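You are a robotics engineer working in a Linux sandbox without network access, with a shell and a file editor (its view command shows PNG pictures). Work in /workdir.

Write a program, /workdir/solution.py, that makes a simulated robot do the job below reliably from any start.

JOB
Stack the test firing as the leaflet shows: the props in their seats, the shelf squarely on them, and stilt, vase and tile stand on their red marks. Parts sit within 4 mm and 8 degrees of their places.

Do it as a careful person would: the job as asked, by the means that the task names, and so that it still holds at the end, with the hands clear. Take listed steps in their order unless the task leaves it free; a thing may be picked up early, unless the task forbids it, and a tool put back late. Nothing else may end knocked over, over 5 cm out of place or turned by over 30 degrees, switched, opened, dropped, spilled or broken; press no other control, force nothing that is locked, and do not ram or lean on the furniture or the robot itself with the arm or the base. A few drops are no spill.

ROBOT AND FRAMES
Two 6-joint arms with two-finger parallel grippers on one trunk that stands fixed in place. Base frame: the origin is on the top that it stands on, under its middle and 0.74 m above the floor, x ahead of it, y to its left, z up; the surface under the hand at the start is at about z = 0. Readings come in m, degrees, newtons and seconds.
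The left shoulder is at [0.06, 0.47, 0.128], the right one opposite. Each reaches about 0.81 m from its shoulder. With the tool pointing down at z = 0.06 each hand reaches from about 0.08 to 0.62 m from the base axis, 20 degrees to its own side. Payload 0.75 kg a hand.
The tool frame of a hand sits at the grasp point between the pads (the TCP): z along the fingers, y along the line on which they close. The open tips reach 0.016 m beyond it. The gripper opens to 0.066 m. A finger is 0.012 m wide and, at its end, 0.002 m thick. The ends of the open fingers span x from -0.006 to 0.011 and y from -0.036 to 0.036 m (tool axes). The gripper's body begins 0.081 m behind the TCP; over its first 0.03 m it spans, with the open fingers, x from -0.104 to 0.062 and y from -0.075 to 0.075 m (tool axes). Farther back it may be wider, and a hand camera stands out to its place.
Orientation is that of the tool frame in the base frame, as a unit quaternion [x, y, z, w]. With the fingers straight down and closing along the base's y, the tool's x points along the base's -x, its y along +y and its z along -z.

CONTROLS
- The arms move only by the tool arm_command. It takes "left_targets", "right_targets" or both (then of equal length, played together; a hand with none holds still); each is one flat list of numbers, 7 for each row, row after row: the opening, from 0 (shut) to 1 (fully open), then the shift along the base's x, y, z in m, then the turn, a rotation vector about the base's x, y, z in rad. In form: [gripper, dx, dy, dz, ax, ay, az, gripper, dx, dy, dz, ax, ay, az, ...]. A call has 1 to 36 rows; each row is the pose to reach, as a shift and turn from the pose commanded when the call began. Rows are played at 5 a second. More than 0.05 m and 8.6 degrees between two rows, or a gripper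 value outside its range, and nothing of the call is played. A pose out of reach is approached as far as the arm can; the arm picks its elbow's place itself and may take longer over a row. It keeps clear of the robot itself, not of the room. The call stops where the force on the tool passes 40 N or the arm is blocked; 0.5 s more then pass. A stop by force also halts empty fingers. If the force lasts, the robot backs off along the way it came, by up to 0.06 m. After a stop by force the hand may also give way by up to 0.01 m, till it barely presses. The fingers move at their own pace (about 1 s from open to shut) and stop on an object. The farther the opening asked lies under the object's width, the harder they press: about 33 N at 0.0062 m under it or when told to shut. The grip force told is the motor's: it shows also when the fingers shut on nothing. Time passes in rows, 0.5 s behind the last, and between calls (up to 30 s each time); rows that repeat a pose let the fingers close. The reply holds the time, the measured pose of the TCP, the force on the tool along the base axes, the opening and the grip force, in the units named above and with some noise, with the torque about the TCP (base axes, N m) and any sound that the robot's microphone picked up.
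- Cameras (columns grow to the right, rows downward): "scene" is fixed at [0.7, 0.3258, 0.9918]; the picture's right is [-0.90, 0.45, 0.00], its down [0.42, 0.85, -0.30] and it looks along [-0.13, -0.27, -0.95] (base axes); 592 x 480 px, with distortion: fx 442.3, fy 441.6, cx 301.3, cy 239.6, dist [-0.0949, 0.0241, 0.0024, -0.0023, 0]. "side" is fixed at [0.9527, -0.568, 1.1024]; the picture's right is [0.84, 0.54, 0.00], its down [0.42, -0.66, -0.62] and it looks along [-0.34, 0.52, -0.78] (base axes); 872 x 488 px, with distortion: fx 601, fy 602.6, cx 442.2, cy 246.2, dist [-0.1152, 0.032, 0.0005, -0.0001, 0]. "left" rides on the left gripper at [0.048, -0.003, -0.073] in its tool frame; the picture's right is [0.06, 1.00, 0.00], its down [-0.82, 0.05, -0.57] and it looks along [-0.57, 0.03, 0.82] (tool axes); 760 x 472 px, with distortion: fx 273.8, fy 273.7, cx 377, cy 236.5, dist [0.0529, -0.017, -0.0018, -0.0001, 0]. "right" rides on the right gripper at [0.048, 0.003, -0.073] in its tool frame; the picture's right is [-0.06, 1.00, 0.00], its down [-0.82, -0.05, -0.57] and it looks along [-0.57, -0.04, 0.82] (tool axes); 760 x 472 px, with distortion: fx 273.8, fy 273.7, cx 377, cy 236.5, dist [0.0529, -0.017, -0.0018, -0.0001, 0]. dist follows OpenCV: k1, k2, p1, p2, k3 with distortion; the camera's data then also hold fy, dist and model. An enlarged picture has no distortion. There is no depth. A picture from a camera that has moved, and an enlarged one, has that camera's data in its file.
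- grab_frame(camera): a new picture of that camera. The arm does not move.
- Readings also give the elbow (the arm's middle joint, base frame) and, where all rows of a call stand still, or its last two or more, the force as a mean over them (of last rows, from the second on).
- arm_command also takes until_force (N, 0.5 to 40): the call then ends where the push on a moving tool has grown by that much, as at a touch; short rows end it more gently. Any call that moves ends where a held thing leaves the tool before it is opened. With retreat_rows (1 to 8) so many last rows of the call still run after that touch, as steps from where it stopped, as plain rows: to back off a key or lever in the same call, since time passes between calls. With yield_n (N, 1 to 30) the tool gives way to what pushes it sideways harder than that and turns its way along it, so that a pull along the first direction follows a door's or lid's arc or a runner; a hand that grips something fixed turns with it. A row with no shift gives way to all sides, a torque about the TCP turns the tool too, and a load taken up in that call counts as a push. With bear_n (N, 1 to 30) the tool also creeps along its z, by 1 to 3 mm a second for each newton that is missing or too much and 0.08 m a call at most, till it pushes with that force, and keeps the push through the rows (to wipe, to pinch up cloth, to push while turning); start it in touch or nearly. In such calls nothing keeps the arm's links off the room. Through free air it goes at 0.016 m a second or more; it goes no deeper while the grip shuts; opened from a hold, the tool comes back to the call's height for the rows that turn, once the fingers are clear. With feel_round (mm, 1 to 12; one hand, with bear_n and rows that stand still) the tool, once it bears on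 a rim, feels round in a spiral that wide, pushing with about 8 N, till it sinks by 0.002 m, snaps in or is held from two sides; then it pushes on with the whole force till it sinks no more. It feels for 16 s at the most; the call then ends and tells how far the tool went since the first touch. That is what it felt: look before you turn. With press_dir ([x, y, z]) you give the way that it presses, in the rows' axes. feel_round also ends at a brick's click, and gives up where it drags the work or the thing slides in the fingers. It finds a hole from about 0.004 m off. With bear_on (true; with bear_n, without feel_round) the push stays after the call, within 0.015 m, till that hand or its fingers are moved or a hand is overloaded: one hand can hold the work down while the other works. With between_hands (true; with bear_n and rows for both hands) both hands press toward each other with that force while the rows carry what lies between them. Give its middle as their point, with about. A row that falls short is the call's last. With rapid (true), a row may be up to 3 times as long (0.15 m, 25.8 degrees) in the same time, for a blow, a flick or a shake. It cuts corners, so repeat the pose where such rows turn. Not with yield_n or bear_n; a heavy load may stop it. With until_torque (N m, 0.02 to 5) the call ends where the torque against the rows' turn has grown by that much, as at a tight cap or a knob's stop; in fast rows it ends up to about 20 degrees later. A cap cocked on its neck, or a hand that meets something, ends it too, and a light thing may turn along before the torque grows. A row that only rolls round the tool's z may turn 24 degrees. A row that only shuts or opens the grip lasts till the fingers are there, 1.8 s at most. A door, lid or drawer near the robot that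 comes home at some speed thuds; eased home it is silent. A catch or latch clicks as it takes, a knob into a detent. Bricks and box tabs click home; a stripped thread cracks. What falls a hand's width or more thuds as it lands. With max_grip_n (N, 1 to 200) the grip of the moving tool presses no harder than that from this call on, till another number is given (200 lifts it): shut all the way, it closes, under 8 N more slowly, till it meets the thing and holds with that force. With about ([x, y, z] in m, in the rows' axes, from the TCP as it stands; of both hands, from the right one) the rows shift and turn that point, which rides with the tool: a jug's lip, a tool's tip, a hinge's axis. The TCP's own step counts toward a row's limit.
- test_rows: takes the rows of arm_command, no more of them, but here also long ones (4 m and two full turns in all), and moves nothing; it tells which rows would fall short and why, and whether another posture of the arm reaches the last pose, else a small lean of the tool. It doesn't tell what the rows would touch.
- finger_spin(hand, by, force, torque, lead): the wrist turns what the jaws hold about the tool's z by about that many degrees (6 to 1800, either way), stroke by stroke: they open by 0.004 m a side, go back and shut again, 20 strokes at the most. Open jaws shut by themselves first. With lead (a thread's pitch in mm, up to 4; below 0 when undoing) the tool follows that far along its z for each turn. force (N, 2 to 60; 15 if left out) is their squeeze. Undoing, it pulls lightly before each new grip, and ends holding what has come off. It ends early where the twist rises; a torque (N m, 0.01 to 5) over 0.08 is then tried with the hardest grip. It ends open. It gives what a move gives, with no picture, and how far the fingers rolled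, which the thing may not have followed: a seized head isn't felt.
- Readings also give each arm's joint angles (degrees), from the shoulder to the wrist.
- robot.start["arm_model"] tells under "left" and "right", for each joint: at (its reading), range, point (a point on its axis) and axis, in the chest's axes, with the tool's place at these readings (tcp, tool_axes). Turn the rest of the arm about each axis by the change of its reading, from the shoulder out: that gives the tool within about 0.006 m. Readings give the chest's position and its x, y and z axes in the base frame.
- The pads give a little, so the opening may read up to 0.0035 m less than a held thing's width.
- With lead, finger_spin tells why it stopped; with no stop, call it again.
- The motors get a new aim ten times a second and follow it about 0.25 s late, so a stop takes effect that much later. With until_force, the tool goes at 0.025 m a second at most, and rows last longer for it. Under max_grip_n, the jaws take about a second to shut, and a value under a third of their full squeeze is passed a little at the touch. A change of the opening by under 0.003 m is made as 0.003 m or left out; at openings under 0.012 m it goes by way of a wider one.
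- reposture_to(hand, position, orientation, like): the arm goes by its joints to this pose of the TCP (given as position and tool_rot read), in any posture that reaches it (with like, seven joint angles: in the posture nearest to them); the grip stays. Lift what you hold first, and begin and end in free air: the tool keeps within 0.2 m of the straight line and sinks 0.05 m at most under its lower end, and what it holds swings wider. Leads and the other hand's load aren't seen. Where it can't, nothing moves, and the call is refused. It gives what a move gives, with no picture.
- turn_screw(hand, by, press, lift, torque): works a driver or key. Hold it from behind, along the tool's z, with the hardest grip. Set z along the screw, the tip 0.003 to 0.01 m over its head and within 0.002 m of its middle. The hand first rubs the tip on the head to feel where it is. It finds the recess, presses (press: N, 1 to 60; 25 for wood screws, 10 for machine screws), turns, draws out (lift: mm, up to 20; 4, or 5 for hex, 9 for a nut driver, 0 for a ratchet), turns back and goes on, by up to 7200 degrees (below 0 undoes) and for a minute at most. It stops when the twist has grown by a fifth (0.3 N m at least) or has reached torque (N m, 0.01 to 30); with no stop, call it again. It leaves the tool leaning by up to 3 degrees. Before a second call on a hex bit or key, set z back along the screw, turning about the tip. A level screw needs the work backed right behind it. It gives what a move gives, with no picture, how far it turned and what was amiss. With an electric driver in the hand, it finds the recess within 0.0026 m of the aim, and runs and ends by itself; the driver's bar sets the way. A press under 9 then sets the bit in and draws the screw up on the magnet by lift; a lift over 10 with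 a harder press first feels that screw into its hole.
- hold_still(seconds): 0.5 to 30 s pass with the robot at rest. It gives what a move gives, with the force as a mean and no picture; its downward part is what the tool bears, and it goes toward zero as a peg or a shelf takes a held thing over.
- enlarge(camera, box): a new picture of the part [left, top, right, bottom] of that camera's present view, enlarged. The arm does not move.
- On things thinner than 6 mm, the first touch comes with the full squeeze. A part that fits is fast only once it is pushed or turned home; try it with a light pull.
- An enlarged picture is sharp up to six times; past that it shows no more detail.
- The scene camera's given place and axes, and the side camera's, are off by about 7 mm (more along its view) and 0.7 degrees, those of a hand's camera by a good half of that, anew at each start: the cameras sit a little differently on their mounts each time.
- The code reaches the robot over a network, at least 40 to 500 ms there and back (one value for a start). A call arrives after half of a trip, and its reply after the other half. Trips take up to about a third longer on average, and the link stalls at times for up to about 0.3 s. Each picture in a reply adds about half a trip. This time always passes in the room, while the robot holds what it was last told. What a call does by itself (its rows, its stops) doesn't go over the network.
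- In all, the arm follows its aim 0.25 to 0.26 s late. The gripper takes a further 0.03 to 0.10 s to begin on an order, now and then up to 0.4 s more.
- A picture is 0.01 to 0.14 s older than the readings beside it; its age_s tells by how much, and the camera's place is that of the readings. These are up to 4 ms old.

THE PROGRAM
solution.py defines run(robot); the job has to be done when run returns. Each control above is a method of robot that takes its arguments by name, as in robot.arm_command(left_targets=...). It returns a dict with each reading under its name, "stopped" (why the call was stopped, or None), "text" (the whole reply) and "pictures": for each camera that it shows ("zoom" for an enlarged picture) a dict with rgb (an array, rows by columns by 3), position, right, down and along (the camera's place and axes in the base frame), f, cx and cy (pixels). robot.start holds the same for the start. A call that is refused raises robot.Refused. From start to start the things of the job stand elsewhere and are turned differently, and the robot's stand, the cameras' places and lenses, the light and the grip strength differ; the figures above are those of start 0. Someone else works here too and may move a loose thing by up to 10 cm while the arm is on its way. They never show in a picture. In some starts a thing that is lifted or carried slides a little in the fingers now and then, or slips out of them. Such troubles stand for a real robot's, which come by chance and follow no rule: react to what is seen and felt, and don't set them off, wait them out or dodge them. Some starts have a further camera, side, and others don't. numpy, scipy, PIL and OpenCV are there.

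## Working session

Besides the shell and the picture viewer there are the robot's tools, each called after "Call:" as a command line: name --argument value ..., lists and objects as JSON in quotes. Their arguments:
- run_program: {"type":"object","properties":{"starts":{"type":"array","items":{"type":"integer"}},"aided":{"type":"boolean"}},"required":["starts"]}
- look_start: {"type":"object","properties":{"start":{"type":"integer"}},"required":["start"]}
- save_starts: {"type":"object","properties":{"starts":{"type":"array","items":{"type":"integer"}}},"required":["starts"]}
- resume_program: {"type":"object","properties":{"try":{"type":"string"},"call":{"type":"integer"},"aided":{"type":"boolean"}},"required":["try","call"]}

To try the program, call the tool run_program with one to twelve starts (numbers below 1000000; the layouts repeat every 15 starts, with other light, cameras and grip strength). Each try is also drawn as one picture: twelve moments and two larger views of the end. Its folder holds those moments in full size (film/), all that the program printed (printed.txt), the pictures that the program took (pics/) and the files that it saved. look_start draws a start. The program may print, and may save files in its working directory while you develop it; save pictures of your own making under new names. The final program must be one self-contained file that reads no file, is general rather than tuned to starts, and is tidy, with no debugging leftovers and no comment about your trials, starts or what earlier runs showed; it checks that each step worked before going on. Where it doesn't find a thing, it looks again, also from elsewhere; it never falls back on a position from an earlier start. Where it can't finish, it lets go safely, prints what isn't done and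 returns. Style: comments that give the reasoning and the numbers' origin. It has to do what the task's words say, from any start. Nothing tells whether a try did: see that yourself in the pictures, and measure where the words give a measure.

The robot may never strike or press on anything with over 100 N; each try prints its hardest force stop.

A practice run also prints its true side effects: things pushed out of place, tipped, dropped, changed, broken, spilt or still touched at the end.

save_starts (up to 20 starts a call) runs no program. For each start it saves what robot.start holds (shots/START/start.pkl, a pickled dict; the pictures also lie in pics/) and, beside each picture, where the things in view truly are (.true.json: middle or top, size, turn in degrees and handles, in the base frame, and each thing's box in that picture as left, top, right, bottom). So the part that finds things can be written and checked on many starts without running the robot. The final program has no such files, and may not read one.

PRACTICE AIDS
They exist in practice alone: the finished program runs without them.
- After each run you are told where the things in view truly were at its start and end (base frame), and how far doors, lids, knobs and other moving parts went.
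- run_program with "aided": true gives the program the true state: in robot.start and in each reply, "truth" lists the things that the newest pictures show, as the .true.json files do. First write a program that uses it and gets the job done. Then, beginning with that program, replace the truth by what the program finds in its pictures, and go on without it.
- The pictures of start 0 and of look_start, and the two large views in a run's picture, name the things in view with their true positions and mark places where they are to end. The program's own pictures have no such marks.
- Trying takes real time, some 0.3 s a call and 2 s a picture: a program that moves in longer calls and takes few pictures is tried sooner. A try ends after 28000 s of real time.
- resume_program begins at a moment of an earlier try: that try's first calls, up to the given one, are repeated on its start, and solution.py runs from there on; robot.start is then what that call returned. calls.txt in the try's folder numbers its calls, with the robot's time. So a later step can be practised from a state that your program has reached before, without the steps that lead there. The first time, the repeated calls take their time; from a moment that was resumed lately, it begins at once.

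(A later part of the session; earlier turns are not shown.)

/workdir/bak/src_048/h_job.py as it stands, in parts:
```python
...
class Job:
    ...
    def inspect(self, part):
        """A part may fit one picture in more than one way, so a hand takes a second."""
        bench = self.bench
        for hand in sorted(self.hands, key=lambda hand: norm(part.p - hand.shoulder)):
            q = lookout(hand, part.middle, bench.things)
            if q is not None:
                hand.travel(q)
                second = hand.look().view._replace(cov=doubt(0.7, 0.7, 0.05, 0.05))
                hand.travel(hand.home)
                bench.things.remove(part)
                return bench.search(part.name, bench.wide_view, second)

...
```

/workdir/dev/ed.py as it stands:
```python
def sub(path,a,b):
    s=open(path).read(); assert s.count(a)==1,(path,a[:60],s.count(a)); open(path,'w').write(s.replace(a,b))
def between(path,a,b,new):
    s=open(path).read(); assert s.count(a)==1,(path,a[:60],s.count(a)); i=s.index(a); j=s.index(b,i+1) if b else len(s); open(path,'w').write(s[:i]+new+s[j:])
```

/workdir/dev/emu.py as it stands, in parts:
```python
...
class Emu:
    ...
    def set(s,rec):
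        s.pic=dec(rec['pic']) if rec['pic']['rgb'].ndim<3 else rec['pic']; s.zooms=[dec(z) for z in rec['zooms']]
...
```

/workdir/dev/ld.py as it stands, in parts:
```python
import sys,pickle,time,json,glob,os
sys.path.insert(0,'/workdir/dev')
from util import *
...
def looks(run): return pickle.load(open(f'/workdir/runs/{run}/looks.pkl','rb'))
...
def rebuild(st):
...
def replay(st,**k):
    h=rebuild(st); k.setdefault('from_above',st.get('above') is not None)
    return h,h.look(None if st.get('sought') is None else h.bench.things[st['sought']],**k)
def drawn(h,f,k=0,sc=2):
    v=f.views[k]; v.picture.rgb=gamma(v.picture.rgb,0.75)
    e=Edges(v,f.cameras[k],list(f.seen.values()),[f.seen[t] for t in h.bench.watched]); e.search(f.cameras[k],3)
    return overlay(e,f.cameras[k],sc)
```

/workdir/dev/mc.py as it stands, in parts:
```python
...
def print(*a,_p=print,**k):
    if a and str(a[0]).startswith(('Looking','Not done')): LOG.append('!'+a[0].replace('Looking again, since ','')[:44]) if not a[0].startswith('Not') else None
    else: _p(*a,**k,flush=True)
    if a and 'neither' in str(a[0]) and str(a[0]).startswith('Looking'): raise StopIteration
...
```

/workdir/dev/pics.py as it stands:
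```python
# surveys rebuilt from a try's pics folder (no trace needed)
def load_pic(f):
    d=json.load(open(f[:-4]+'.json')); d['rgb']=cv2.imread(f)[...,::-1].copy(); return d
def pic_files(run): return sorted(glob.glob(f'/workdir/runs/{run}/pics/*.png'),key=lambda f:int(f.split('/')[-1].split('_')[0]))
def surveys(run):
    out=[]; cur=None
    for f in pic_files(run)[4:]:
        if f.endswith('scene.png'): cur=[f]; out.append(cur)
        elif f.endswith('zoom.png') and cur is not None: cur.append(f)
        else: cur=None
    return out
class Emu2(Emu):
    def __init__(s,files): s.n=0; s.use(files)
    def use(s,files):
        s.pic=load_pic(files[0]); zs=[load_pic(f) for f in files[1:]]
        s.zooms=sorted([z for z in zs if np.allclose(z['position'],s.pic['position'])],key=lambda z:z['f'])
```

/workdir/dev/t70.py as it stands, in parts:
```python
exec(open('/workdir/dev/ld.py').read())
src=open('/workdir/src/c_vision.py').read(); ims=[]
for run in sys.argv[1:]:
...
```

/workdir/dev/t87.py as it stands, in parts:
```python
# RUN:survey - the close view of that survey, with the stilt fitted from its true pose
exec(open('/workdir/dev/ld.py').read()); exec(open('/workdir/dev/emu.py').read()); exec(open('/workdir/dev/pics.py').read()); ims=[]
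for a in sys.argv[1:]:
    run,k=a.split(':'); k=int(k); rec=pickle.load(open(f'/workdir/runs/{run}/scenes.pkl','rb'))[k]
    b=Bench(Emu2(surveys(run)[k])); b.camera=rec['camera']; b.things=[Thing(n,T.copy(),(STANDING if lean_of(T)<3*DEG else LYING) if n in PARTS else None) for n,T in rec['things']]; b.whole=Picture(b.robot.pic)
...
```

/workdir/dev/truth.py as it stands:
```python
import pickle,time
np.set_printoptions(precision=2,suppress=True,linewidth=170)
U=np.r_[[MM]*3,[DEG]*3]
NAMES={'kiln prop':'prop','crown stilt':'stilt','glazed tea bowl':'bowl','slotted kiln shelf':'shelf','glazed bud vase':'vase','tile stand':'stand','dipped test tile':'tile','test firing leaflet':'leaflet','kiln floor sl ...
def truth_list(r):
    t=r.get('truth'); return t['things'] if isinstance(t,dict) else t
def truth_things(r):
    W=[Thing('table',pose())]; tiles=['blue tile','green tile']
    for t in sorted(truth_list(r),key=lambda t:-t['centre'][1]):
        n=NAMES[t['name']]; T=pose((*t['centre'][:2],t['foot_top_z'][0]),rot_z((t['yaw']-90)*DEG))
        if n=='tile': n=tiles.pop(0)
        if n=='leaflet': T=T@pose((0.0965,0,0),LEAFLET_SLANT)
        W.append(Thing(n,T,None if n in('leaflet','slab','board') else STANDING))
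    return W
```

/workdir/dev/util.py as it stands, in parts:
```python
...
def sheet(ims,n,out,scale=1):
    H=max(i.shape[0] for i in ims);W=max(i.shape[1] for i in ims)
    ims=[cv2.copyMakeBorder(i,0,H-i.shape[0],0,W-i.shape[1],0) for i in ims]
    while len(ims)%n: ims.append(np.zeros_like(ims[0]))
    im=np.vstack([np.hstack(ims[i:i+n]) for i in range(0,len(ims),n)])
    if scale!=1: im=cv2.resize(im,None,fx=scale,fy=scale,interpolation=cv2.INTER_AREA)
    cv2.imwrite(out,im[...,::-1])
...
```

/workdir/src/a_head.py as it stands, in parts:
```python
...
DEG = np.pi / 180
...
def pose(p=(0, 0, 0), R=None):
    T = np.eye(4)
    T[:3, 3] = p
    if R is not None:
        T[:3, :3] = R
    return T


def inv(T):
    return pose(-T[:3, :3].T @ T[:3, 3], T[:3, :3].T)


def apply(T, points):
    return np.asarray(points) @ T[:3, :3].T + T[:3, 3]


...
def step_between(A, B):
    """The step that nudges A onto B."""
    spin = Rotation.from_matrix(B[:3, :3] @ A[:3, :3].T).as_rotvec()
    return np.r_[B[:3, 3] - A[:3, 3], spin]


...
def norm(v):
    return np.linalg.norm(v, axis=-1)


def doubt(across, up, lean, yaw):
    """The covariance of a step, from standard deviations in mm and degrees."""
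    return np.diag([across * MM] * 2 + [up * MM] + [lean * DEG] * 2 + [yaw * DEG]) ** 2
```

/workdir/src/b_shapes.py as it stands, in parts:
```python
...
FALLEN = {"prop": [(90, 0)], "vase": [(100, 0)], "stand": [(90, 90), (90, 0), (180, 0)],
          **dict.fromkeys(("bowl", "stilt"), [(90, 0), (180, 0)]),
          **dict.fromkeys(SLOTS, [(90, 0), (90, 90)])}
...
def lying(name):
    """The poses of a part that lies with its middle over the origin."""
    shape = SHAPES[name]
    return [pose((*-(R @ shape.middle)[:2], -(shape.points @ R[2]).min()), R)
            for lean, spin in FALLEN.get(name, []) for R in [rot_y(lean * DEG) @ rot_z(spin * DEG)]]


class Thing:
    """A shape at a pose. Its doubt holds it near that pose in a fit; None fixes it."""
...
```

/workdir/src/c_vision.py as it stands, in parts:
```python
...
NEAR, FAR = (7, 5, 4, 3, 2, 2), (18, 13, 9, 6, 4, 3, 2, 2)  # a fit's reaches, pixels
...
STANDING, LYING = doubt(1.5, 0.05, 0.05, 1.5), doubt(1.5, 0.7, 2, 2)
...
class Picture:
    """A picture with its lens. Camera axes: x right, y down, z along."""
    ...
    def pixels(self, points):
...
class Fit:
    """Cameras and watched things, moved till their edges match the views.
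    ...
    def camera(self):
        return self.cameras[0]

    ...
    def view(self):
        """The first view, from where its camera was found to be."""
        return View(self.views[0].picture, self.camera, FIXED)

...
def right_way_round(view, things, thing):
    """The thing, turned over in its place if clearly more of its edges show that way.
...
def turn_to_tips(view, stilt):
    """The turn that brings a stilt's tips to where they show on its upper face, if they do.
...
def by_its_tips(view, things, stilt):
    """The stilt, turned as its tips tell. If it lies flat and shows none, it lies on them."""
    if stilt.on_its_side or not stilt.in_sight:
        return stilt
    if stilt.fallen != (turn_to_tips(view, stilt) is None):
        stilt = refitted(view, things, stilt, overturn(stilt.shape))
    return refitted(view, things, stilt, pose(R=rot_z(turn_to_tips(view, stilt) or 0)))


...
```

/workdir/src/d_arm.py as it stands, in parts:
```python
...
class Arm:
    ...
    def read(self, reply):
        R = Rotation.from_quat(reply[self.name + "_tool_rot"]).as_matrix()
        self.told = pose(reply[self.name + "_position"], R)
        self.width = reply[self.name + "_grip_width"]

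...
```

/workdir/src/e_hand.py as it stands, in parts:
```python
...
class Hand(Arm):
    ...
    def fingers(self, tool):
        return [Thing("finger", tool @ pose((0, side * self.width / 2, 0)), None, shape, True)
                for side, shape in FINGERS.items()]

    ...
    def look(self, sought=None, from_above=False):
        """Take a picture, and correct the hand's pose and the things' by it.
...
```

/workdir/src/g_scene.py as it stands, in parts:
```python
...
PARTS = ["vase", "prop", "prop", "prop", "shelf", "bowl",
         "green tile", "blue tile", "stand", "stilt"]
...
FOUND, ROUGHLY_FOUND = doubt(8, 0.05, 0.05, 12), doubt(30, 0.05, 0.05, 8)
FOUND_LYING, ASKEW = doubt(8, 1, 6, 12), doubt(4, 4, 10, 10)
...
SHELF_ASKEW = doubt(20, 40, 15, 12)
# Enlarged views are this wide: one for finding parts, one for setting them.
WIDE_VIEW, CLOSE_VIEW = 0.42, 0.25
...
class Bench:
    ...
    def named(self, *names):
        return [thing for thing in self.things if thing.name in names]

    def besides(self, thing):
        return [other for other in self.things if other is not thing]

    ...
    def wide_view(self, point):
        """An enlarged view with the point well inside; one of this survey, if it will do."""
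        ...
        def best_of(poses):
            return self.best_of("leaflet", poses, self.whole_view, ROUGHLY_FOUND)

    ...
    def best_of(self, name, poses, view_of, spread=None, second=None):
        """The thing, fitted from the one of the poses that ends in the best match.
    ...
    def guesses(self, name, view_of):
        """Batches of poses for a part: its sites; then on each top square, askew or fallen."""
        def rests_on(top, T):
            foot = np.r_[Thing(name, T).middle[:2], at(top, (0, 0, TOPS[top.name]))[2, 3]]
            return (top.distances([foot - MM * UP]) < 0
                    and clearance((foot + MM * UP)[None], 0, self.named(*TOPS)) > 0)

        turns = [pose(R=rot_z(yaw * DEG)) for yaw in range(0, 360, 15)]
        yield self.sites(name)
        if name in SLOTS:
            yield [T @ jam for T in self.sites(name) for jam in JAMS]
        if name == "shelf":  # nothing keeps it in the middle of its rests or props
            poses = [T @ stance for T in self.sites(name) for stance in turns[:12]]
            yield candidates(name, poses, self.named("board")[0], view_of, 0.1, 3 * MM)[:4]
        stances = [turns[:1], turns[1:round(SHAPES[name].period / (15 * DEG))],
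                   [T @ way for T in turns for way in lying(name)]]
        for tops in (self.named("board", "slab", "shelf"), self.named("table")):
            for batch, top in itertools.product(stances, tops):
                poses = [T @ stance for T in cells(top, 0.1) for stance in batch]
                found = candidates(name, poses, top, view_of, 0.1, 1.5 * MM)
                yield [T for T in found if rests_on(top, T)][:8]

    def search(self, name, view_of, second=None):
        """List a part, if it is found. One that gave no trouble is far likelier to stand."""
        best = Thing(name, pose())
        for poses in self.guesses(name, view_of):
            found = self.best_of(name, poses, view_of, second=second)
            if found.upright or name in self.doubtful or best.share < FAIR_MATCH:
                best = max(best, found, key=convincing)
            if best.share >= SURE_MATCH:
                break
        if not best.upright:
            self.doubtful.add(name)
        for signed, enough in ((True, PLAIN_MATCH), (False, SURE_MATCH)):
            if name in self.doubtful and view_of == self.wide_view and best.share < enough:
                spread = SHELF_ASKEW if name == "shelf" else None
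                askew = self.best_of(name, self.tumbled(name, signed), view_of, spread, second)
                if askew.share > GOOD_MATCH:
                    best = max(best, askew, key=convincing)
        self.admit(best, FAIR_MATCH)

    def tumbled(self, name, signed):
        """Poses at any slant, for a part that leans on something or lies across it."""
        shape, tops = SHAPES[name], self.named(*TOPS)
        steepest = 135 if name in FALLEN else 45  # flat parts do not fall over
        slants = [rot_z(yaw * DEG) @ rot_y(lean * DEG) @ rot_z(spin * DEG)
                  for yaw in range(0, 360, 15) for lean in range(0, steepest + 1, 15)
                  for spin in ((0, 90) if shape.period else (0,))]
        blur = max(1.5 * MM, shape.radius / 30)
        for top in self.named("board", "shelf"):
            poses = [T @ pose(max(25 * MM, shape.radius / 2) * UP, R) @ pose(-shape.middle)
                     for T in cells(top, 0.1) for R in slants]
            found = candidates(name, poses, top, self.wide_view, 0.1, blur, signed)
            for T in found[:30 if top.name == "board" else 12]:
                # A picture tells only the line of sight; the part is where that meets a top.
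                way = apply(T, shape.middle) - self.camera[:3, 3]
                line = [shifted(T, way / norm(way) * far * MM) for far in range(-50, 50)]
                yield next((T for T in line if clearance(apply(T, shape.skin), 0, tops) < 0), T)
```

View /workdir/v/a.png

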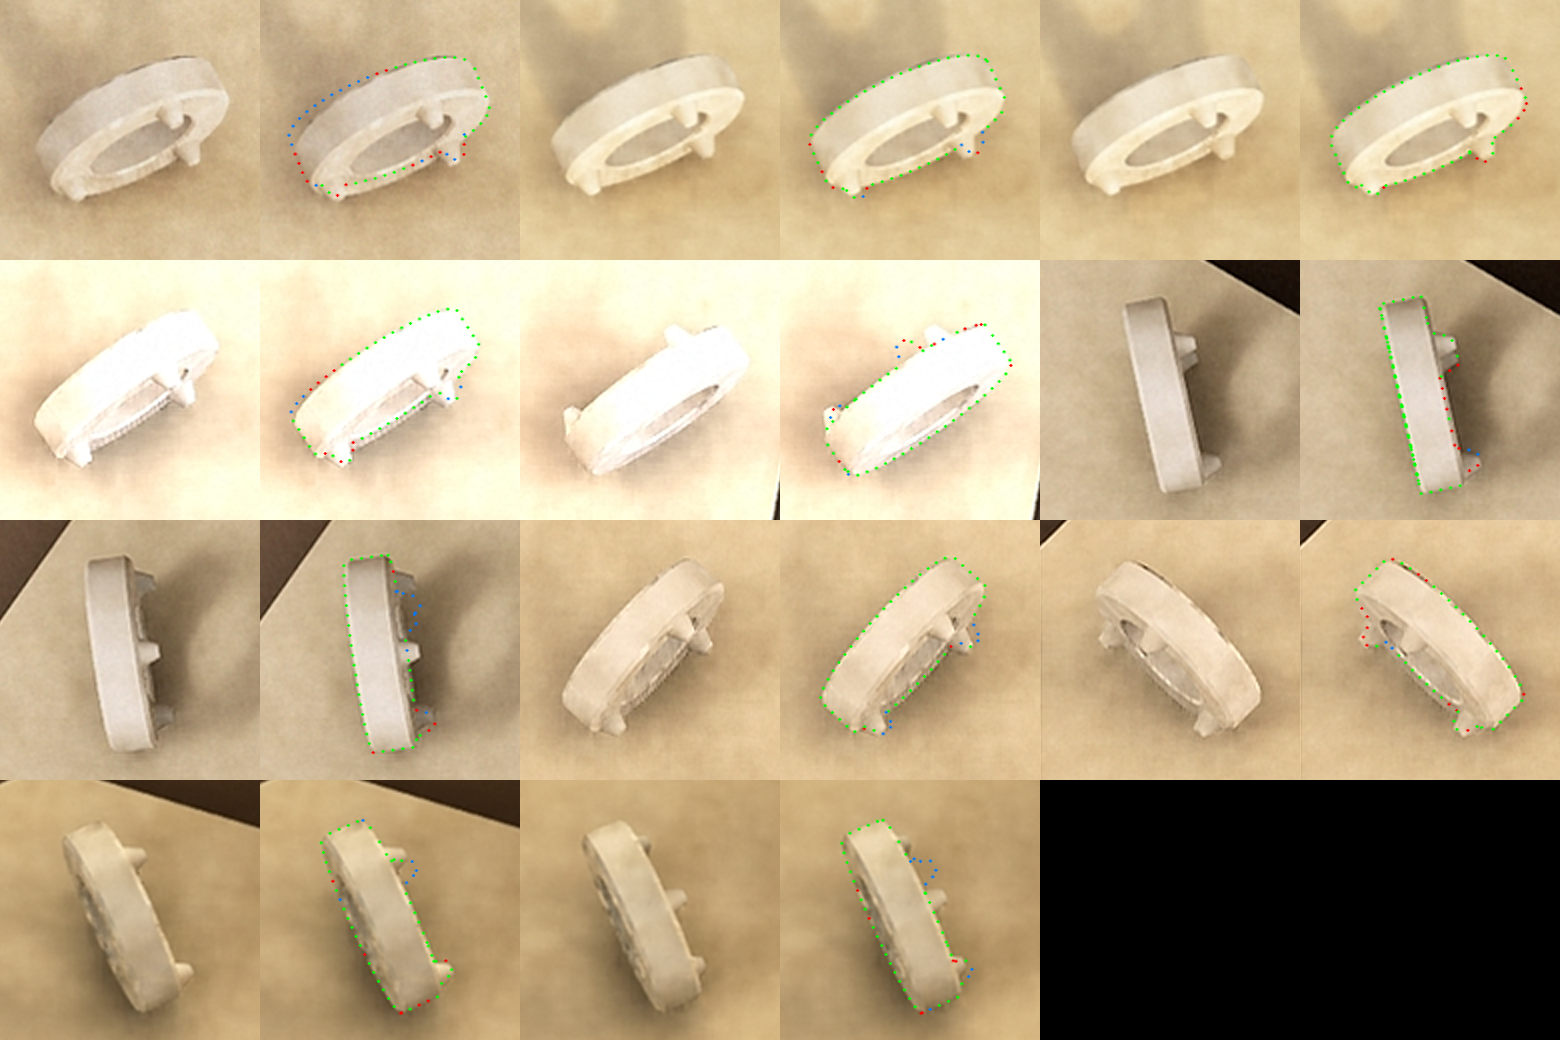

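```bash
cd /workdir; export OMP_NUM_THREADS=1; cat > /tmp/e2.py <<'EOF'
import sys; sys.path.insert(0,'/workdir/dev')
from ed import *
G='/workdir/src/g_scene.py'; H='/workdir/src/h_job.py'
sub(G,'''# Enlarged views are this wide''','''# The parts that are sought on their sides. A stilt falls flat, and shows its ring either way up.
TOPPLING = set(FALLEN) - {"stilt"}
# Enlarged views are this wide''')
sub(G,'''[T @ way for T in turns for way in lying(name)]]''','''[T @ way for T in turns for way in lying(name) if name in TOPPLING]]''')
sub(G,'''        steepest = 135 if name in FALLEN else 45  # flat parts do not fall over
''','''        steepest = 135 if name in TOPPLING else 45
''')
sub(G,'''    def search(self, name, view_of, second=None):
        """List a part, if it is found. One that gave no trouble is far likelier to stand."""
        best = Thing(name, pose())
        for poses in self.guesses(name, view_of):''','''    def search(self, name, view_of, second=None, hints=()):
        """List a part, if it is found. One that gave no trouble is far likelier to stand."""
        best = Thing(name, pose())
        for poses in itertools.chain([hints], self.guesses(name, view_of)):''')
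sub(H,'''bench.search(part.name, bench.wide_view, second)''','''bench.search(part.name, bench.wide_view, second, [part.T])''')
EOF
python /tmp/e2.py; cat dev/emu.py; cat > dev/t88.py <<'EOF'
# RUN:survey:look - the stilt's second look, step by step
exec(open('/workdir/dev/ld.py').read()); exec(open('/workdir/dev/emu.py').read()); exec(open('/workdir/dev/pics.py').read()); ims=[]
for a in sys.argv[1:]:
    run,k,l=a.split(':'); rec=pickle.load(open(f'/workdir/runs/{run}/scenes.pkl','rb'))[int(k)]
    b=Bench(Emu2(surveys(run)[int(k)])); b.camera=rec['camera']; b.things=[Thing(n,T.copy(),STANDING if n in PARTS else None) for n,T in rec['after']]; b.whole=Picture(b.robot.pic)
    s=b.named('stilt')[0]; b.things.remove(s); b.doubtful={'stilt'}
    second=replay(looks(run)[int(l)])[1].view._replace(cov=doubt(0.7,0.7,0.05,0.05))
    def show(t): return f"{t.points} {t.share:.2f} {step_between(s.T,t.T)/U}"
    v=b.wide_view(s.middle); g=Thing('stilt',s.T,FOUND if s.upright else FOUND_LYING); t=Fit([v],b.things+[g],[g],FAR[1:]).seen[g]; print('fit',show(t),turn_to_tips(v,t),turn_to_tips(v,s),turn_to_tips(second,s))
    t=right_way_round(v,b.things,t); print('round',show(t))
    t=b.best_of('stilt',[s.T],b.wide_view,second=second); print('best_of',show(t))
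    t0=time.process_time(); b.search('stilt',b.wide_view,second,[s.T]); print('search',[show(t) for t in b.named('stilt')],time.process_time()-t0)
    x,y=v.picture.pixels(apply(inv(v.camera),s.middle)).astype(int)
    ims.append(cv2.resize(v.picture.rgb[max(y-45,0):y+45,max(x-45,0):x+45],None,fx=4,fy=4,interpolation=cv2.INTER_CUBIC))
sheet(ims,4,'/workdir/v/a.png')
EOF
timeout 500 python dev/t88.py 048_start103:4:33 048_start103:2:17
```

```text
# a robot that replays one recorded survey: enlarge is emulated from the recorded zooms
class Emu:
    start=_start
    def __init__(s,rec): s.set(rec); s.n=0
    def set(s,rec):
        s.pic=dec(rec['pic']) if rec['pic']['rgb'].ndim<3 else rec['pic']; s.zooms=[dec(z) for z in rec['zooms']]
    def grab_frame(s,camera): return {'pictures':{camera:s.pic}}
    def enlarge(s,camera,box):
        s.n+=1; P=Picture(s.pic); l,t,r,b=box; assert 0<=l<r<=592 and 0<=t<b<=480,box
        c=P.rays(np.array([[l,(t+b)/2],[r,(t+b)/2],[(l+r)/2,t],[(l+r)/2,b]],float))
        f=592/(c[1,0]-c[0,0]); cx=-c[0,0]*f; cy=-c[2,1]*f; H=int((c[3,1]-c[2,1])*f)
        u,v=np.meshgrid(np.arange(592),np.arange(H)); R=np.dstack([(u-cx)/f,(v-cy)/f,np.ones_like(u)])
        im=cv2.remap(s.pic['rgb'],P.pixels(R).astype(np.float32),None,cv2.INTER_CUBIC,borderMode=cv2.BORDER_REPLICATE)
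        for z in s.zooms:
            px=(R[...,:2]*z['f']+(z['cx'],z['cy'])).astype(np.float32); ok=((px>1)&(px<np.array(z['rgb'].shape[1::-1])-2)).all(-1)
            im[ok]=cv2.remap(z['rgb'],px,None,cv2.INTER_CUBIC)[ok]
        return {'pictures':{'zoom':dict(rgb=im,f=f,cx=cx,cy=cy,**{k:s.pic[k] for k in('position','right','down','along')})}}
def compare(b,truth,ref):
    "errors of the loose things against the truth, in the frame of the true slab"
    M=ref@inv(b.named('slab')[0].T); out=[]
    for t in b.watched:
        if t.name in('board','slab'): continue
        T=M@t.T; ts=[x for x in truth if NAMES[x['name']]==t.name.split()[-1]]
        if not ts: continue
        if t.name=='leaflet':
            x=ts[0]; T0=pose((*x['centre'][:2],x['foot_top_z'][0]),rot_z((x['yaw']-90)*DEG))@pose((0.0965,0,0),LEAFLET_SLANT)
            out.append(f"leaf {(step_between(T0,T)/U)[[0,1,5]].round(1)}"); continue
        m=apply(T,t.shape.middle); x=min(ts,key=lambda x:norm(m-x['centre'])); d=norm(m-x['centre'])/MM
        y=wrap(yaw_of(T)-(x['yaw']-90)*DEG,t.shape.period or 1e-9)/DEG
        if d>1.5 or abs(y)>2.5: out.append(f"{t.name} {d:.1f}mm {y:.0f}deg")
    return ' | '.join(out)
fit 97 0.79 [ 0.12  0.08 -0.   -0.   -0.   10.23] -0.15707963267948943 0.0 0.0
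round 98 0.79 [ 0.12  0.09 -0.    0.   -0.    1.26]
best_of 99 0.74 [ 0.09  0.08 -0.   -0.   -0.    2.46]
search ['0 0.00 [ 0.09  0.08 -0.   -0.   -0.    2.46]'] 48.840163816
fit 34 1.00 [-0.02 -0.06 -0.02  0.14 -0.14  0.35] None None None
round 34 1.00 [-0.02 -0.06 -0.02  0.14 -0.14  0.35]
best_of 33 0.91 [ 0.41 -0.09  0.91  0.1  -0.1   0.28]
search ['0 0.00 [ 0.41 -0.09  0.91  0.1  -0.1   0.28]'] 0.056527705999997124
```

```bash
cd /workdir; cat dev/mk.sh; cat dev/t56.py; dev/mk.sh dev/truth.py dev/trace.py dev/flip.py; python -c "import ast;ast.parse(open('solution.py').read())"; awk 'length>100' src/*.py; ls runs | grep -E "^04[4-7]" | tr '\n' ' '
```

```text
#!/bin/bash
# mk.sh extra files...: solution.py = src + extras
cd /workdir; cat src/*.py "$@" > solution.py; python -c "import ast;ast.parse(open('/workdir/solution.py').read())"
# first survey of many runs: what is missing, and the time
exec(open('/workdir/dev/ld.py').read()); exec(open('/workdir/dev/emu.py').read())
for run in sys.argv[1:]:
    S=pickle.load(open(f'/workdir/runs/{run}/scenes.pkl','rb')); e=Emu(S[0]); b=Bench(e); t0=time.process_time()
    b.survey(); print(run,b.missing,[t.name for t in b.things if not t.upright and t.name!='leaflet'],'%.0fs'%(time.process_time()-t0),flush=True)
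import resource; print('RSS MB',resource.getrusage(0).ru_maxrss/1024)
044_start87 044_start88 044_start89 044_start90 044_start91 044_start92 044_start93 044_start94 044_start95 044_start96 044_start97 044_start98 045_start0 045_start1 045_start2 045_start3 045_start4 045_start5 046_start100 046_start101 046_start102 046_start103 046_start104 046_start105 046_start106 046_start107 046_start108 046_start109 046_start110 046_start99 047_start111 047_start112 047_start113 047_start114 047_start115 047_start116 047_start117 047_start118 047_start119 047_start120 047_start121 047_start122 
```

Call:
run_program --starts '[62,103,108]' --aided true

```text
start 62: the program ran to its end; ended at 670 s after 283 calls; force stops 0; side effects: none; picture: runs/049_start62/film.png
truly, at the start (base frame, m): kiln prop middle [0.54, -0.205, 0.044], turned 90.0 degrees; kiln prop middle [0.528, -0.143, 0.044], turned 90.0 degrees; kiln prop middle [0.54, -0.081, 0.044], turned 90.0 degrees; crown stilt middle [0.54, 0.25, 0.019], turned 90.0 degrees; glazed tea bowl middle [0.54, 0.345, 0.03], turned 90.0 degrees; slotted kiln shelf middle [0.4, 0.325, 0.047], turned 90.0 degrees; glazed bud vase middle [0.385, -0.2, 0.047], turned 90.0 degrees; tile stand middle [0.457, -0.11, 0.021], turned 90.0 degrees; dipped test tile middle [0.37, -0.06, 0.042], turned 90.0 degrees; dipped test tile middle [0.37, -0.12, 0.042], turned 90.0 degrees; test firing leaflet middle [0.167, 0.078, 0.133], turned 93.0 degrees; kiln floor slab middle [0.435, 0.09, 0.027], turned 90.0 degrees; kiln ware board middle [0.455, 0.09, 0.021], turned 90.0 degrees
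truly, at the end (base frame, m): kiln prop middle [0.54, -0.205, 0.044], turned 90.0 degrees; kiln prop middle [0.528, -0.143, 0.044], turned 90.0 degrees; kiln prop middle [0.54, -0.081, 0.044], turned 90.0 degrees; crown stilt middle [0.453, 0.089, 0.049], turned 91.0 degrees; glazed tea bowl middle [0.453, 0.089, 0.074], turned 80.0 degrees; slotted kiln shelf middle [0.4, 0.325, 0.047], turned 90.0 degrees; glazed bud vase middle [0.385, -0.2, 0.047], turned 90.0 degrees; tile stand middle [0.457, -0.11, 0.021], turned 90.0 degrees; dipped test tile middle [0.37, -0.06, 0.042], turned 90.0 degrees; dipped test tile middle [0.37, -0.12, 0.042], turned 90.0 degrees
ENOUGH Step(name='prop', bearer='slab', place=(42, 62, 26))
looks 66 real 760 cpu 358

start 103: the program ran to its end; ended at 601 s after 266 calls; force stops 0; side effects: none; picture: runs/049_start103/film.png
truly, at the start (base frame, m): kiln prop middle [0.54, -0.205, 0.044], turned 90.0 degrees; kiln prop middle [0.528, -0.143, 0.044], turned 90.0 degrees; kiln prop middle [0.54, -0.081, 0.044], turned 90.0 degrees; crown stilt middle [0.54, 0.25, 0.019], turned 90.0 degrees; glazed tea bowl middle [0.54, 0.345, 0.03], turned 90.0 degrees; slotted kiln shelf middle [0.4, 0.325, 0.047], turned 90.0 degrees; glazed bud vase middle [0.385, -0.2, 0.047], turned 90.0 degrees; tile stand middle [0.457, -0.11, 0.021], turned 90.0 degrees; dipped test tile middle [0.37, -0.06, 0.042], turned 90.0 degrees; dipped test tile middle [0.37, -0.12, 0.042], turned 90.0 degrees; test firing leaflet middle [0.172, 0.124, 0.133], turned 94.0 degrees; kiln floor slab middle [0.435, 0.09, 0.027], turned 90.0 degrees; kiln ware board middle [0.455, 0.09, 0.021], turned 90.0 degrees
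truly, at the end (base frame, m): kiln prop middle [0.54, -0.205, 0.044], turned 90.0 degrees; kiln prop middle [0.528, -0.143, 0.044], turned 90.0 degrees; kiln prop middle [0.54, -0.081, 0.044], turned 90.0 degrees; crown stilt middle [0.453, 0.089, 0.049], turned -150.0 degrees; glazed tea bowl middle [0.454, 0.09, 0.074], turned 130.0 degrees; slotted kiln shelf middle [0.4, 0.325, 0.047], turned 90.0 degrees; glazed bud vase middle [0.385, -0.2, 0.047], turned 90.0 degrees; tile stand middle [0.457, -0.11, 0.021], turned 90.0 degrees; dipped test tile middle [0.37, -0.06, 0.042], turned 90.0 degrees; dipped test tile middle [0.37, -0.12, 0.042], turned 90.0 degrees
ENOUGH Step(name='prop', bearer='slab', place=(42, 62, 26))
looks 62 real 564 cpu 169

start 108: the program ran to its end; ended at 542 s after 260 calls; force stops 0; side effects: none; picture: runs/049_start108/film.png
truly, at the start (base frame, m): kiln prop middle [0.54, -0.205, 0.044], turned 90.0 degrees; kiln prop middle [0.528, -0.143, 0.044], turned 90.0 degrees; kiln prop middle [0.54, -0.081, 0.044], turned 90.0 degrees; crown stilt middle [0.54, 0.25, 0.019], turned 90.0 degrees; glazed tea bowl middle [0.54, 0.345, 0.03], turned 90.0 degrees; slotted kiln shelf middle [0.4, 0.325, 0.047], turned 90.0 degrees; glazed bud vase middle [0.385, -0.2, 0.047], turned 90.0 degrees; tile stand middle [0.457, -0.11, 0.021], turned 90.0 degrees; dipped test tile middle [0.37, -0.06, 0.042], turned 90.0 degrees; dipped test tile middle [0.37, -0.12, 0.042], turned 90.0 degrees; test firing leaflet middle [0.167, 0.009, 0.133], turned 89.0 degrees; kiln floor slab middle [0.435, 0.09, 0.027], turned 90.0 degrees; kiln ware board middle [0.455, 0.09, 0.021], turned 90.0 degrees
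truly, at the end (base frame, m): kiln prop middle [0.54, -0.205, 0.044], turned 90.0 degrees; kiln prop middle [0.528, -0.143, 0.044], turned 90.0 degrees; kiln prop middle [0.54, -0.081, 0.044], turned 90.0 degrees; crown stilt middle [0.453, 0.089, 0.049], turned -30.0 degrees; glazed tea bowl middle [0.453, 0.089, 0.074], turned 130.0 degrees; slotted kiln shelf middle [0.4, 0.325, 0.047], turned 90.0 degrees; glazed bud vase middle [0.385, -0.2, 0.047], turned 90.0 degrees; tile stand middle [0.457, -0.11, 0.021], turned 90.0 degrees; dipped test tile middle [0.37, -0.06, 0.042], turned 90.0 degrees; dipped test tile middle [0.37, -0.12, 0.042], turned 90.0 degrees
Looking again, since the stilt lies otherwise than it seemed.
ENOUGH Step(name='prop', bearer='slab', place=(42, 62, 26))
looks 56 real 623 cpu 264
```

```bash
cd /workdir; for s in 62 103 108; do echo == $s; grep -E "CARRY|STATE|TROUBLE|FLIPPED" runs/049_start$s/trace.txt | cut -c1-200; done; grep -B12 TROUBLE runs/049_start108/trace.txt | cut -c1-200
```

```text
== 62
STATE missing [] doubtful set() | stilt 0 e [ 0.6  0.8 -0.2] 0.0 tl 0; | TRUE [0.54, 0.25, 0.019] y90.0 t0;
CARRY stilt left cost 2.1 tilt -20 w 42 call 31 t 74
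STATE missing [] doubtful set() | stilt 91 e [ 0.6  0.8 -0.2] 59.8 tl 90; | TRUE [0.406, 0.153, 0.063] y-45.0 t90;
CARRY stilt left cost 6.7 tilt -135 w 42 call 64 t 142
FLIPPED
STATE missing [] doubtful set() | stilt 179 e [-0.1 -0.3 -0.5] 48.4 tl 180; | TRUE [0.559, 0.128, 0.019] y32.0 t180;
CARRY stilt left cost 5.0 tilt -135 w 42 call 110 t 266
STATE missing [] doubtful set() | stilt 179 e [-0.2  0.2 -0.2] 22.9 tl 180; | TRUE [0.513, 0.232, 0.019] y1.0 t180;
CARRY stilt left cost 5.9 tilt 165 w 42 call 142 t 362
STATE missing [] doubtful set() | stilt 89 e [ 0.3 -0.3 -0. ] -59.0 tl 90; | TRUE [0.429, 0.162, 0.063] y127.0 t90;
CARRY stilt left cost 2.9 tilt -45 w 42 call 175 t 460
STATE missing [] doubtful set() | stilt 0 e [ 0.3 -0.2 -0. ] -0.4 tl 0; | TRUE [0.453, 0.091, 0.049] y-83.0 t0;
CARRY stilt left cost 2.3 tilt 0 w 42 call 218 t 545
STATE missing [] doubtful set() | stilt 0 e [-0.3 -0.2 -0. ] -0.7 tl 0; | TRUE [0.453, 0.089, 0.049] y91.0 t0;
CARRY bowl left cost 0.0 tilt -10 w 57 call 250 t 609
STATE missing [] doubtful set() | stilt 0 e [-0.3 -0.2 -0. ] -0.7 tl 0; | TRUE [0.453, 0.089, 0.049] y91.0 t0;
== 103
STATE missing [] doubtful set() | stilt 0 e [ 0.6 -0.  -0.1] 0.0 tl 0; | TRUE [0.54, 0.25, 0.019] y90.0 t0;
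CARRY stilt left cost 2.1 tilt -20 w 42 call 30 t 80
STATE missing [] doubtful set() | stilt 91 e [ 0.2  0.9 -0.9] 59.9 tl 90; | TRUE [0.407, 0.152, 0.063] y-45.0 t90;
CARRY stilt right cost 3.3 tilt -135 w 42 call 67 t 172
FLIPPED
STATE missing [] doubtful set() | stilt 178 e [ 0.3  0.3 -0.8] -23.3 tl 180; | TRUE [0.432, 0.097, 0.049] y-141.0 t180;
CARRY stilt right cost 3.5 tilt -135 w 42 call 110 t 268
STATE missing [] doubtful set() | stilt 91 e [ 0.6  0.9 -0.2] -59.6 tl 90; | TRUE [0.387, 0.142, 0.063] y-45.0 t90;
CARRY stilt left cost 2.9 tilt -45 w 42 call 148 t 376
STATE missing [] doubtful set() | stilt 0 e [ 0.3  0.8 -0. ] 2.0 tl 0; | TRUE [0.453, 0.089, 0.049] y-163.0 t0;
CARRY stilt left cost 2.3 tilt 0 w 42 call 188 t 459
STATE missing [] doubtful set() | stilt 0 e [ 0.6  0.5 -0. ] 0.0 tl 0; | TRUE [0.452, 0.089, 0.049] y-150.0 t0;
CARRY bowl left cost 0.0 tilt -10 w 57 call 221 t 518
STATE missing [] doubtful set() | stilt 0 e [-0.4  0.5 -0. ] 0.0 tl 0; | TRUE [0.453, 0.089, 0.049] y-150.0 t0;
== 108
STATE missing [] doubtful set() | stilt 0 e [ 0.2  0.6 -0.1] -0.5 tl 0; | TRUE [0.54, 0.25, 0.019] y90.0 t0;
CARRY stilt left cost 2.1 tilt -20 w 42 call 30 t 70
STATE missing [] doubtful set() | stilt 91 e [ 0.3  0.3 -0.1] -59.7 tl 90; | TRUE [0.407, 0.152, 0.063] y-45.0 t90;
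CARRY stilt left cost 3.1 tilt -135 w 42 call 64 t 128
FLIPPED
STATE missing [] doubtful set() | stilt 180 e [ 0.1  0.5 -0.8] 26.1 tl 180; | TRUE [0.387, 0.142, 0.049] y15.0 t180;
CARRY stilt left cost 3.5 tilt -120 w 42 call 104 t 218
TROUBLE the stilt lies otherwise than it seemed
STATE missing [] doubtful set() | stilt 179 e [ 0.4  0.2 -0.2] -32.1 tl 180; | TRUE [0.387, 0.142, 0.049] y15.0 t180;
CARRY stilt left cost 3.4 tilt -135 w 42 call 124 t 280
STATE missing [] doubtful set() | stilt 91 e [ 0.2  0.  -0.1] 0.6 tl 90; | TRUE [0.404, 0.14, 0.063] y135.0 t90;
CARRY stilt left cost 2.9 tilt -45 w 42 call 159 t 369
STATE missing [] doubtful set() | stilt 0 e [ 0.4 -0.4 -0. ] -1.9 tl 0; | TRUE [0.453, 0.09, 0.049] y53.0 t0;
CARRY stilt left cost 2.3 tilt 0 w 42 call 192 t 426
STATE missing [] doubtful set() | stilt 0 e [ 0.4 -0.  -0. ] -0.1 tl 0; | TRUE [0.453, 0.089, 0.049] y-30.0 t0;
CARRY bowl left cost 0.0 tilt -10 w 57 call 228 t 493
STATE missing [] doubtful set() | stilt 0 e [ 0.4 -0.  -0. ] -0.1 tl 0; | TRUE [0.453, 0.089, 0.049] y-30.0 t0;
  travel left [45.69 -7.29 95.25 -1.91 71.8  44.42] miss [ 1.06  1.2  -2.41  0.62  0.46  0.29] w 53.8 F [-2.9  3.7 -3.7]
  look#21 t211 l sh 0.93 corr [ 0.09  0.13  0.91 -0.29 -0.21 -0.11] cpu 0.5 | stilt 121 0.73 e [0.6 0.8 0. ] -15.3 tl 180   
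  travel left [-17.74 -18.34 107.16   0.    91.18 -17.74] miss [-1.5  -2.1   2.   -0.34 -0.92 -0.23] w 53.8 F [ 2.3 -0.4  1.6]
STATE missing [] doubtful set() | stilt 180 e [ 0.1  0.5 -0.8] 26.1 tl 180; | TRUE [0.387, 0.142, 0.049] y15.0 t180;
CARRY stilt left cost 3.5 tilt -120 w 42 call 104 t 218
  fingers 54 -> 53.8 moved [-1.3   0.5  -0.1  -0.11  0.11 -0.  ] F [ 1.  -0.4  0.7]
  travel left [ 70.03  40.31  72.17 -53.87  99.1  122.74] miss [ 0.21 -1.01 -1.97  0.37 -0.02  0.13] w 53.8 F [-2.6  7.9  1. ]
  look#22 t260 l sh 0.93 corr [-1.17 -0.4   0.31  0.03 -0.25 -0.32] cpu 0.2 | stilt 113 0.89 e [ 0.5  0.8 -0.2] -25.6 tl 180   
  travel left [ 69.65  42.45  73.07 -52.99  96.9  125.  ] miss [ 0.14  0.15  0.25  0.02 -0.19 -0.07] w 53.8 F [ 0.6 -1.9  2.8]
  look#23 t263 l sh 0.87 corr [-0.02 -0.05 -0.15  0.03 -0.   -0.04] cpu 0.2 | stilt 106 0.86 e [ 1.   1.2 -0.1] 24.3 tl 180   
  slide [ 13.8  14.8 -11.9] miss [-0.4 -0.  -1.7  0.   0.  -0.1] Fz -1.6
  look#24 t265 l sh 0.87 corr [ 0.2   0.1   0.16 -0.   -0.    0.02] cpu 0.6 | stilt 123 0.75 e [ 0.9  1.1 -0.1] 46.5 tl 180   
TROUBLE the stilt lies otherwise than it seemed
```

```bash
cd /workdir; export OMP_NUM_THREADS=1; cat > dev/t89.py <<'EOF'
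exec(open('/workdir/dev/ld.py').read()); ims=[]
L=looks('049_start108')
for k in (22,23,24):
    h=rebuild(L[k]); s=h.bench.named('stilt')[0]; T0=s.T.copy(); f=h.look(s); others=h.bench.besides(s)+h.fingers(h.tool)
    t=right_way_round(f.view,others,s); print(k,s.share,step_between(T0,s.T)/U,turn_to_tips(f.view,s),step_between(s.T,t.T)/U)
    x,y=f.view.picture.pixels(apply(inv(f.camera),s.middle)).astype(int)
    ims.append(drawn(h,f,0,2)[max(2*y-200,0):2*y+200,max(2*x-200,0):2*x+200])
sheet(ims,3,'/workdir/v/a.png')
EOF
python dev/t89.py; cat dev/t84.py
```

```text
22 0.8839285714285714 [ 0.43  0.36  0.58 -0.26  0.17  0.01] None [-0.06 -0.07  0.05 -0.02 -0.08  0.  ]
23 0.8846153846153846 [ 0.4   0.29  0.13  0.56 -0.25  0.  ] None [ 0.23  0.2  -0.03  0.06 -0.02  0.  ]
24 0.7478991596638656 [ 0.07 -0.24  0.06  0.28  0.65 -0.  ] 0.36651914291880927 [ -0.41  -0.2  -14.01  -7.21 179.85   0.76]
exec(open('/workdir/dev/ld.py').read())
from scipy.ndimage import uniform_filter1d
def tips(view,T,z=9.3):
    ring = np.stack([at_height(-circle(r, n=120), z) for r in (15, 16, 17)]) * MM
    pixels = view.picture.pixels(apply(inv(view.camera) @ T, ring)).astype(np.float32)
    light = np.log(cv2.remap(view.picture.hues(), pixels, None, cv2.INTER_LINEAR)[..., 0] + 1)
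    change = uniform_filter1d(np.abs(np.roll(light, 1, 1) - np.roll(light, -1, 1)).mean(0), 9, mode="wrap").reshape(3, -1)
    k = change.mean(0).argmax()
    return np.median(change[:, k]) - np.median(change), wrap(k*3*DEG,120*DEG)/DEG
for run in sys.argv[1:]:
    L=looks(run); out=[]
    for k,st in enumerate(L[:30]):
        i=[n for n,*_ in st['things']].index('stilt') if 'stilt' in [n for n,*_ in st['things']] else None
        if st['sought'] is not None and st['sought']==i:
            h,f=replay(st); s=h.bench.things[i]; d,a=tips(f.view,s.T)
            out.append(f"{d:.3f}/{a:3.0f}/{wrap(yaw_of(s.T)-yaw_of(h.bench.named('slab')[0].T),120*DEG)/DEG+a:3.0f}")
    print(run,*out,flush=True)
```

View /workdir/v/a.png

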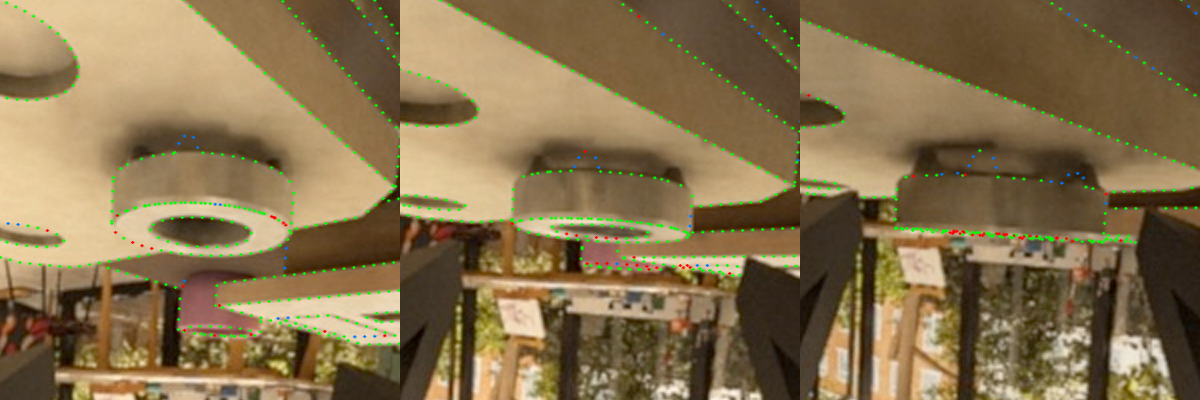

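```bash
cd /workdir; export OMP_NUM_THREADS=1; cat > /tmp/e3.py <<'EOF'
import sys; sys.path.insert(0,'/workdir/dev')
from ed import *
C='/workdir/src/c_vision.py'
sub(C,'''    if stilt.on_its_side or not stilt.in_sight:
        return stilt
''','''    sight = view.camera[:3, 3] - stilt.middle
    grazing = sight[2] < np.sin(20 * DEG) * norm(sight)  # its face is then a mere sliver
    if grazing or stilt.on_its_side or not stilt.in_sight:
        return stilt
''')
EOF
python /tmp/e3.py; python dev/t89.py; cp -r src bak/src_049; dev/mk.sh dev/truth.py dev/trace.py; (nohup python dev/t56.py 046_start99 046_start100 046_start101 046_start102 046_start103 046_start104 046_start105 046_start106 046_start107 046_start108 046_start109 046_start110 044_start87 044_start88 044_start89 044_start90 044_start91 044_start92 044_start93 044_start94 044_start95 044_start96 044_start97 044_start98 > /tmp/t56.txt 2>&1 &)
```

```text
22 0.8839285714285714 [ 0.43  0.36  0.58 -0.26  0.17  0.01] None [0. 0. 0. 0. 0. 0.]
23 0.8846153846153846 [ 0.4   0.29  0.13  0.56 -0.25  0.  ] None [0. 0. 0. 0. 0. 0.]
24 0.7478991596638656 [ 0.07 -0.24  0.06  0.28  0.65 -0.  ] 0.36651914291880927 [0. 0. 0. 0. 0. 0.]
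```

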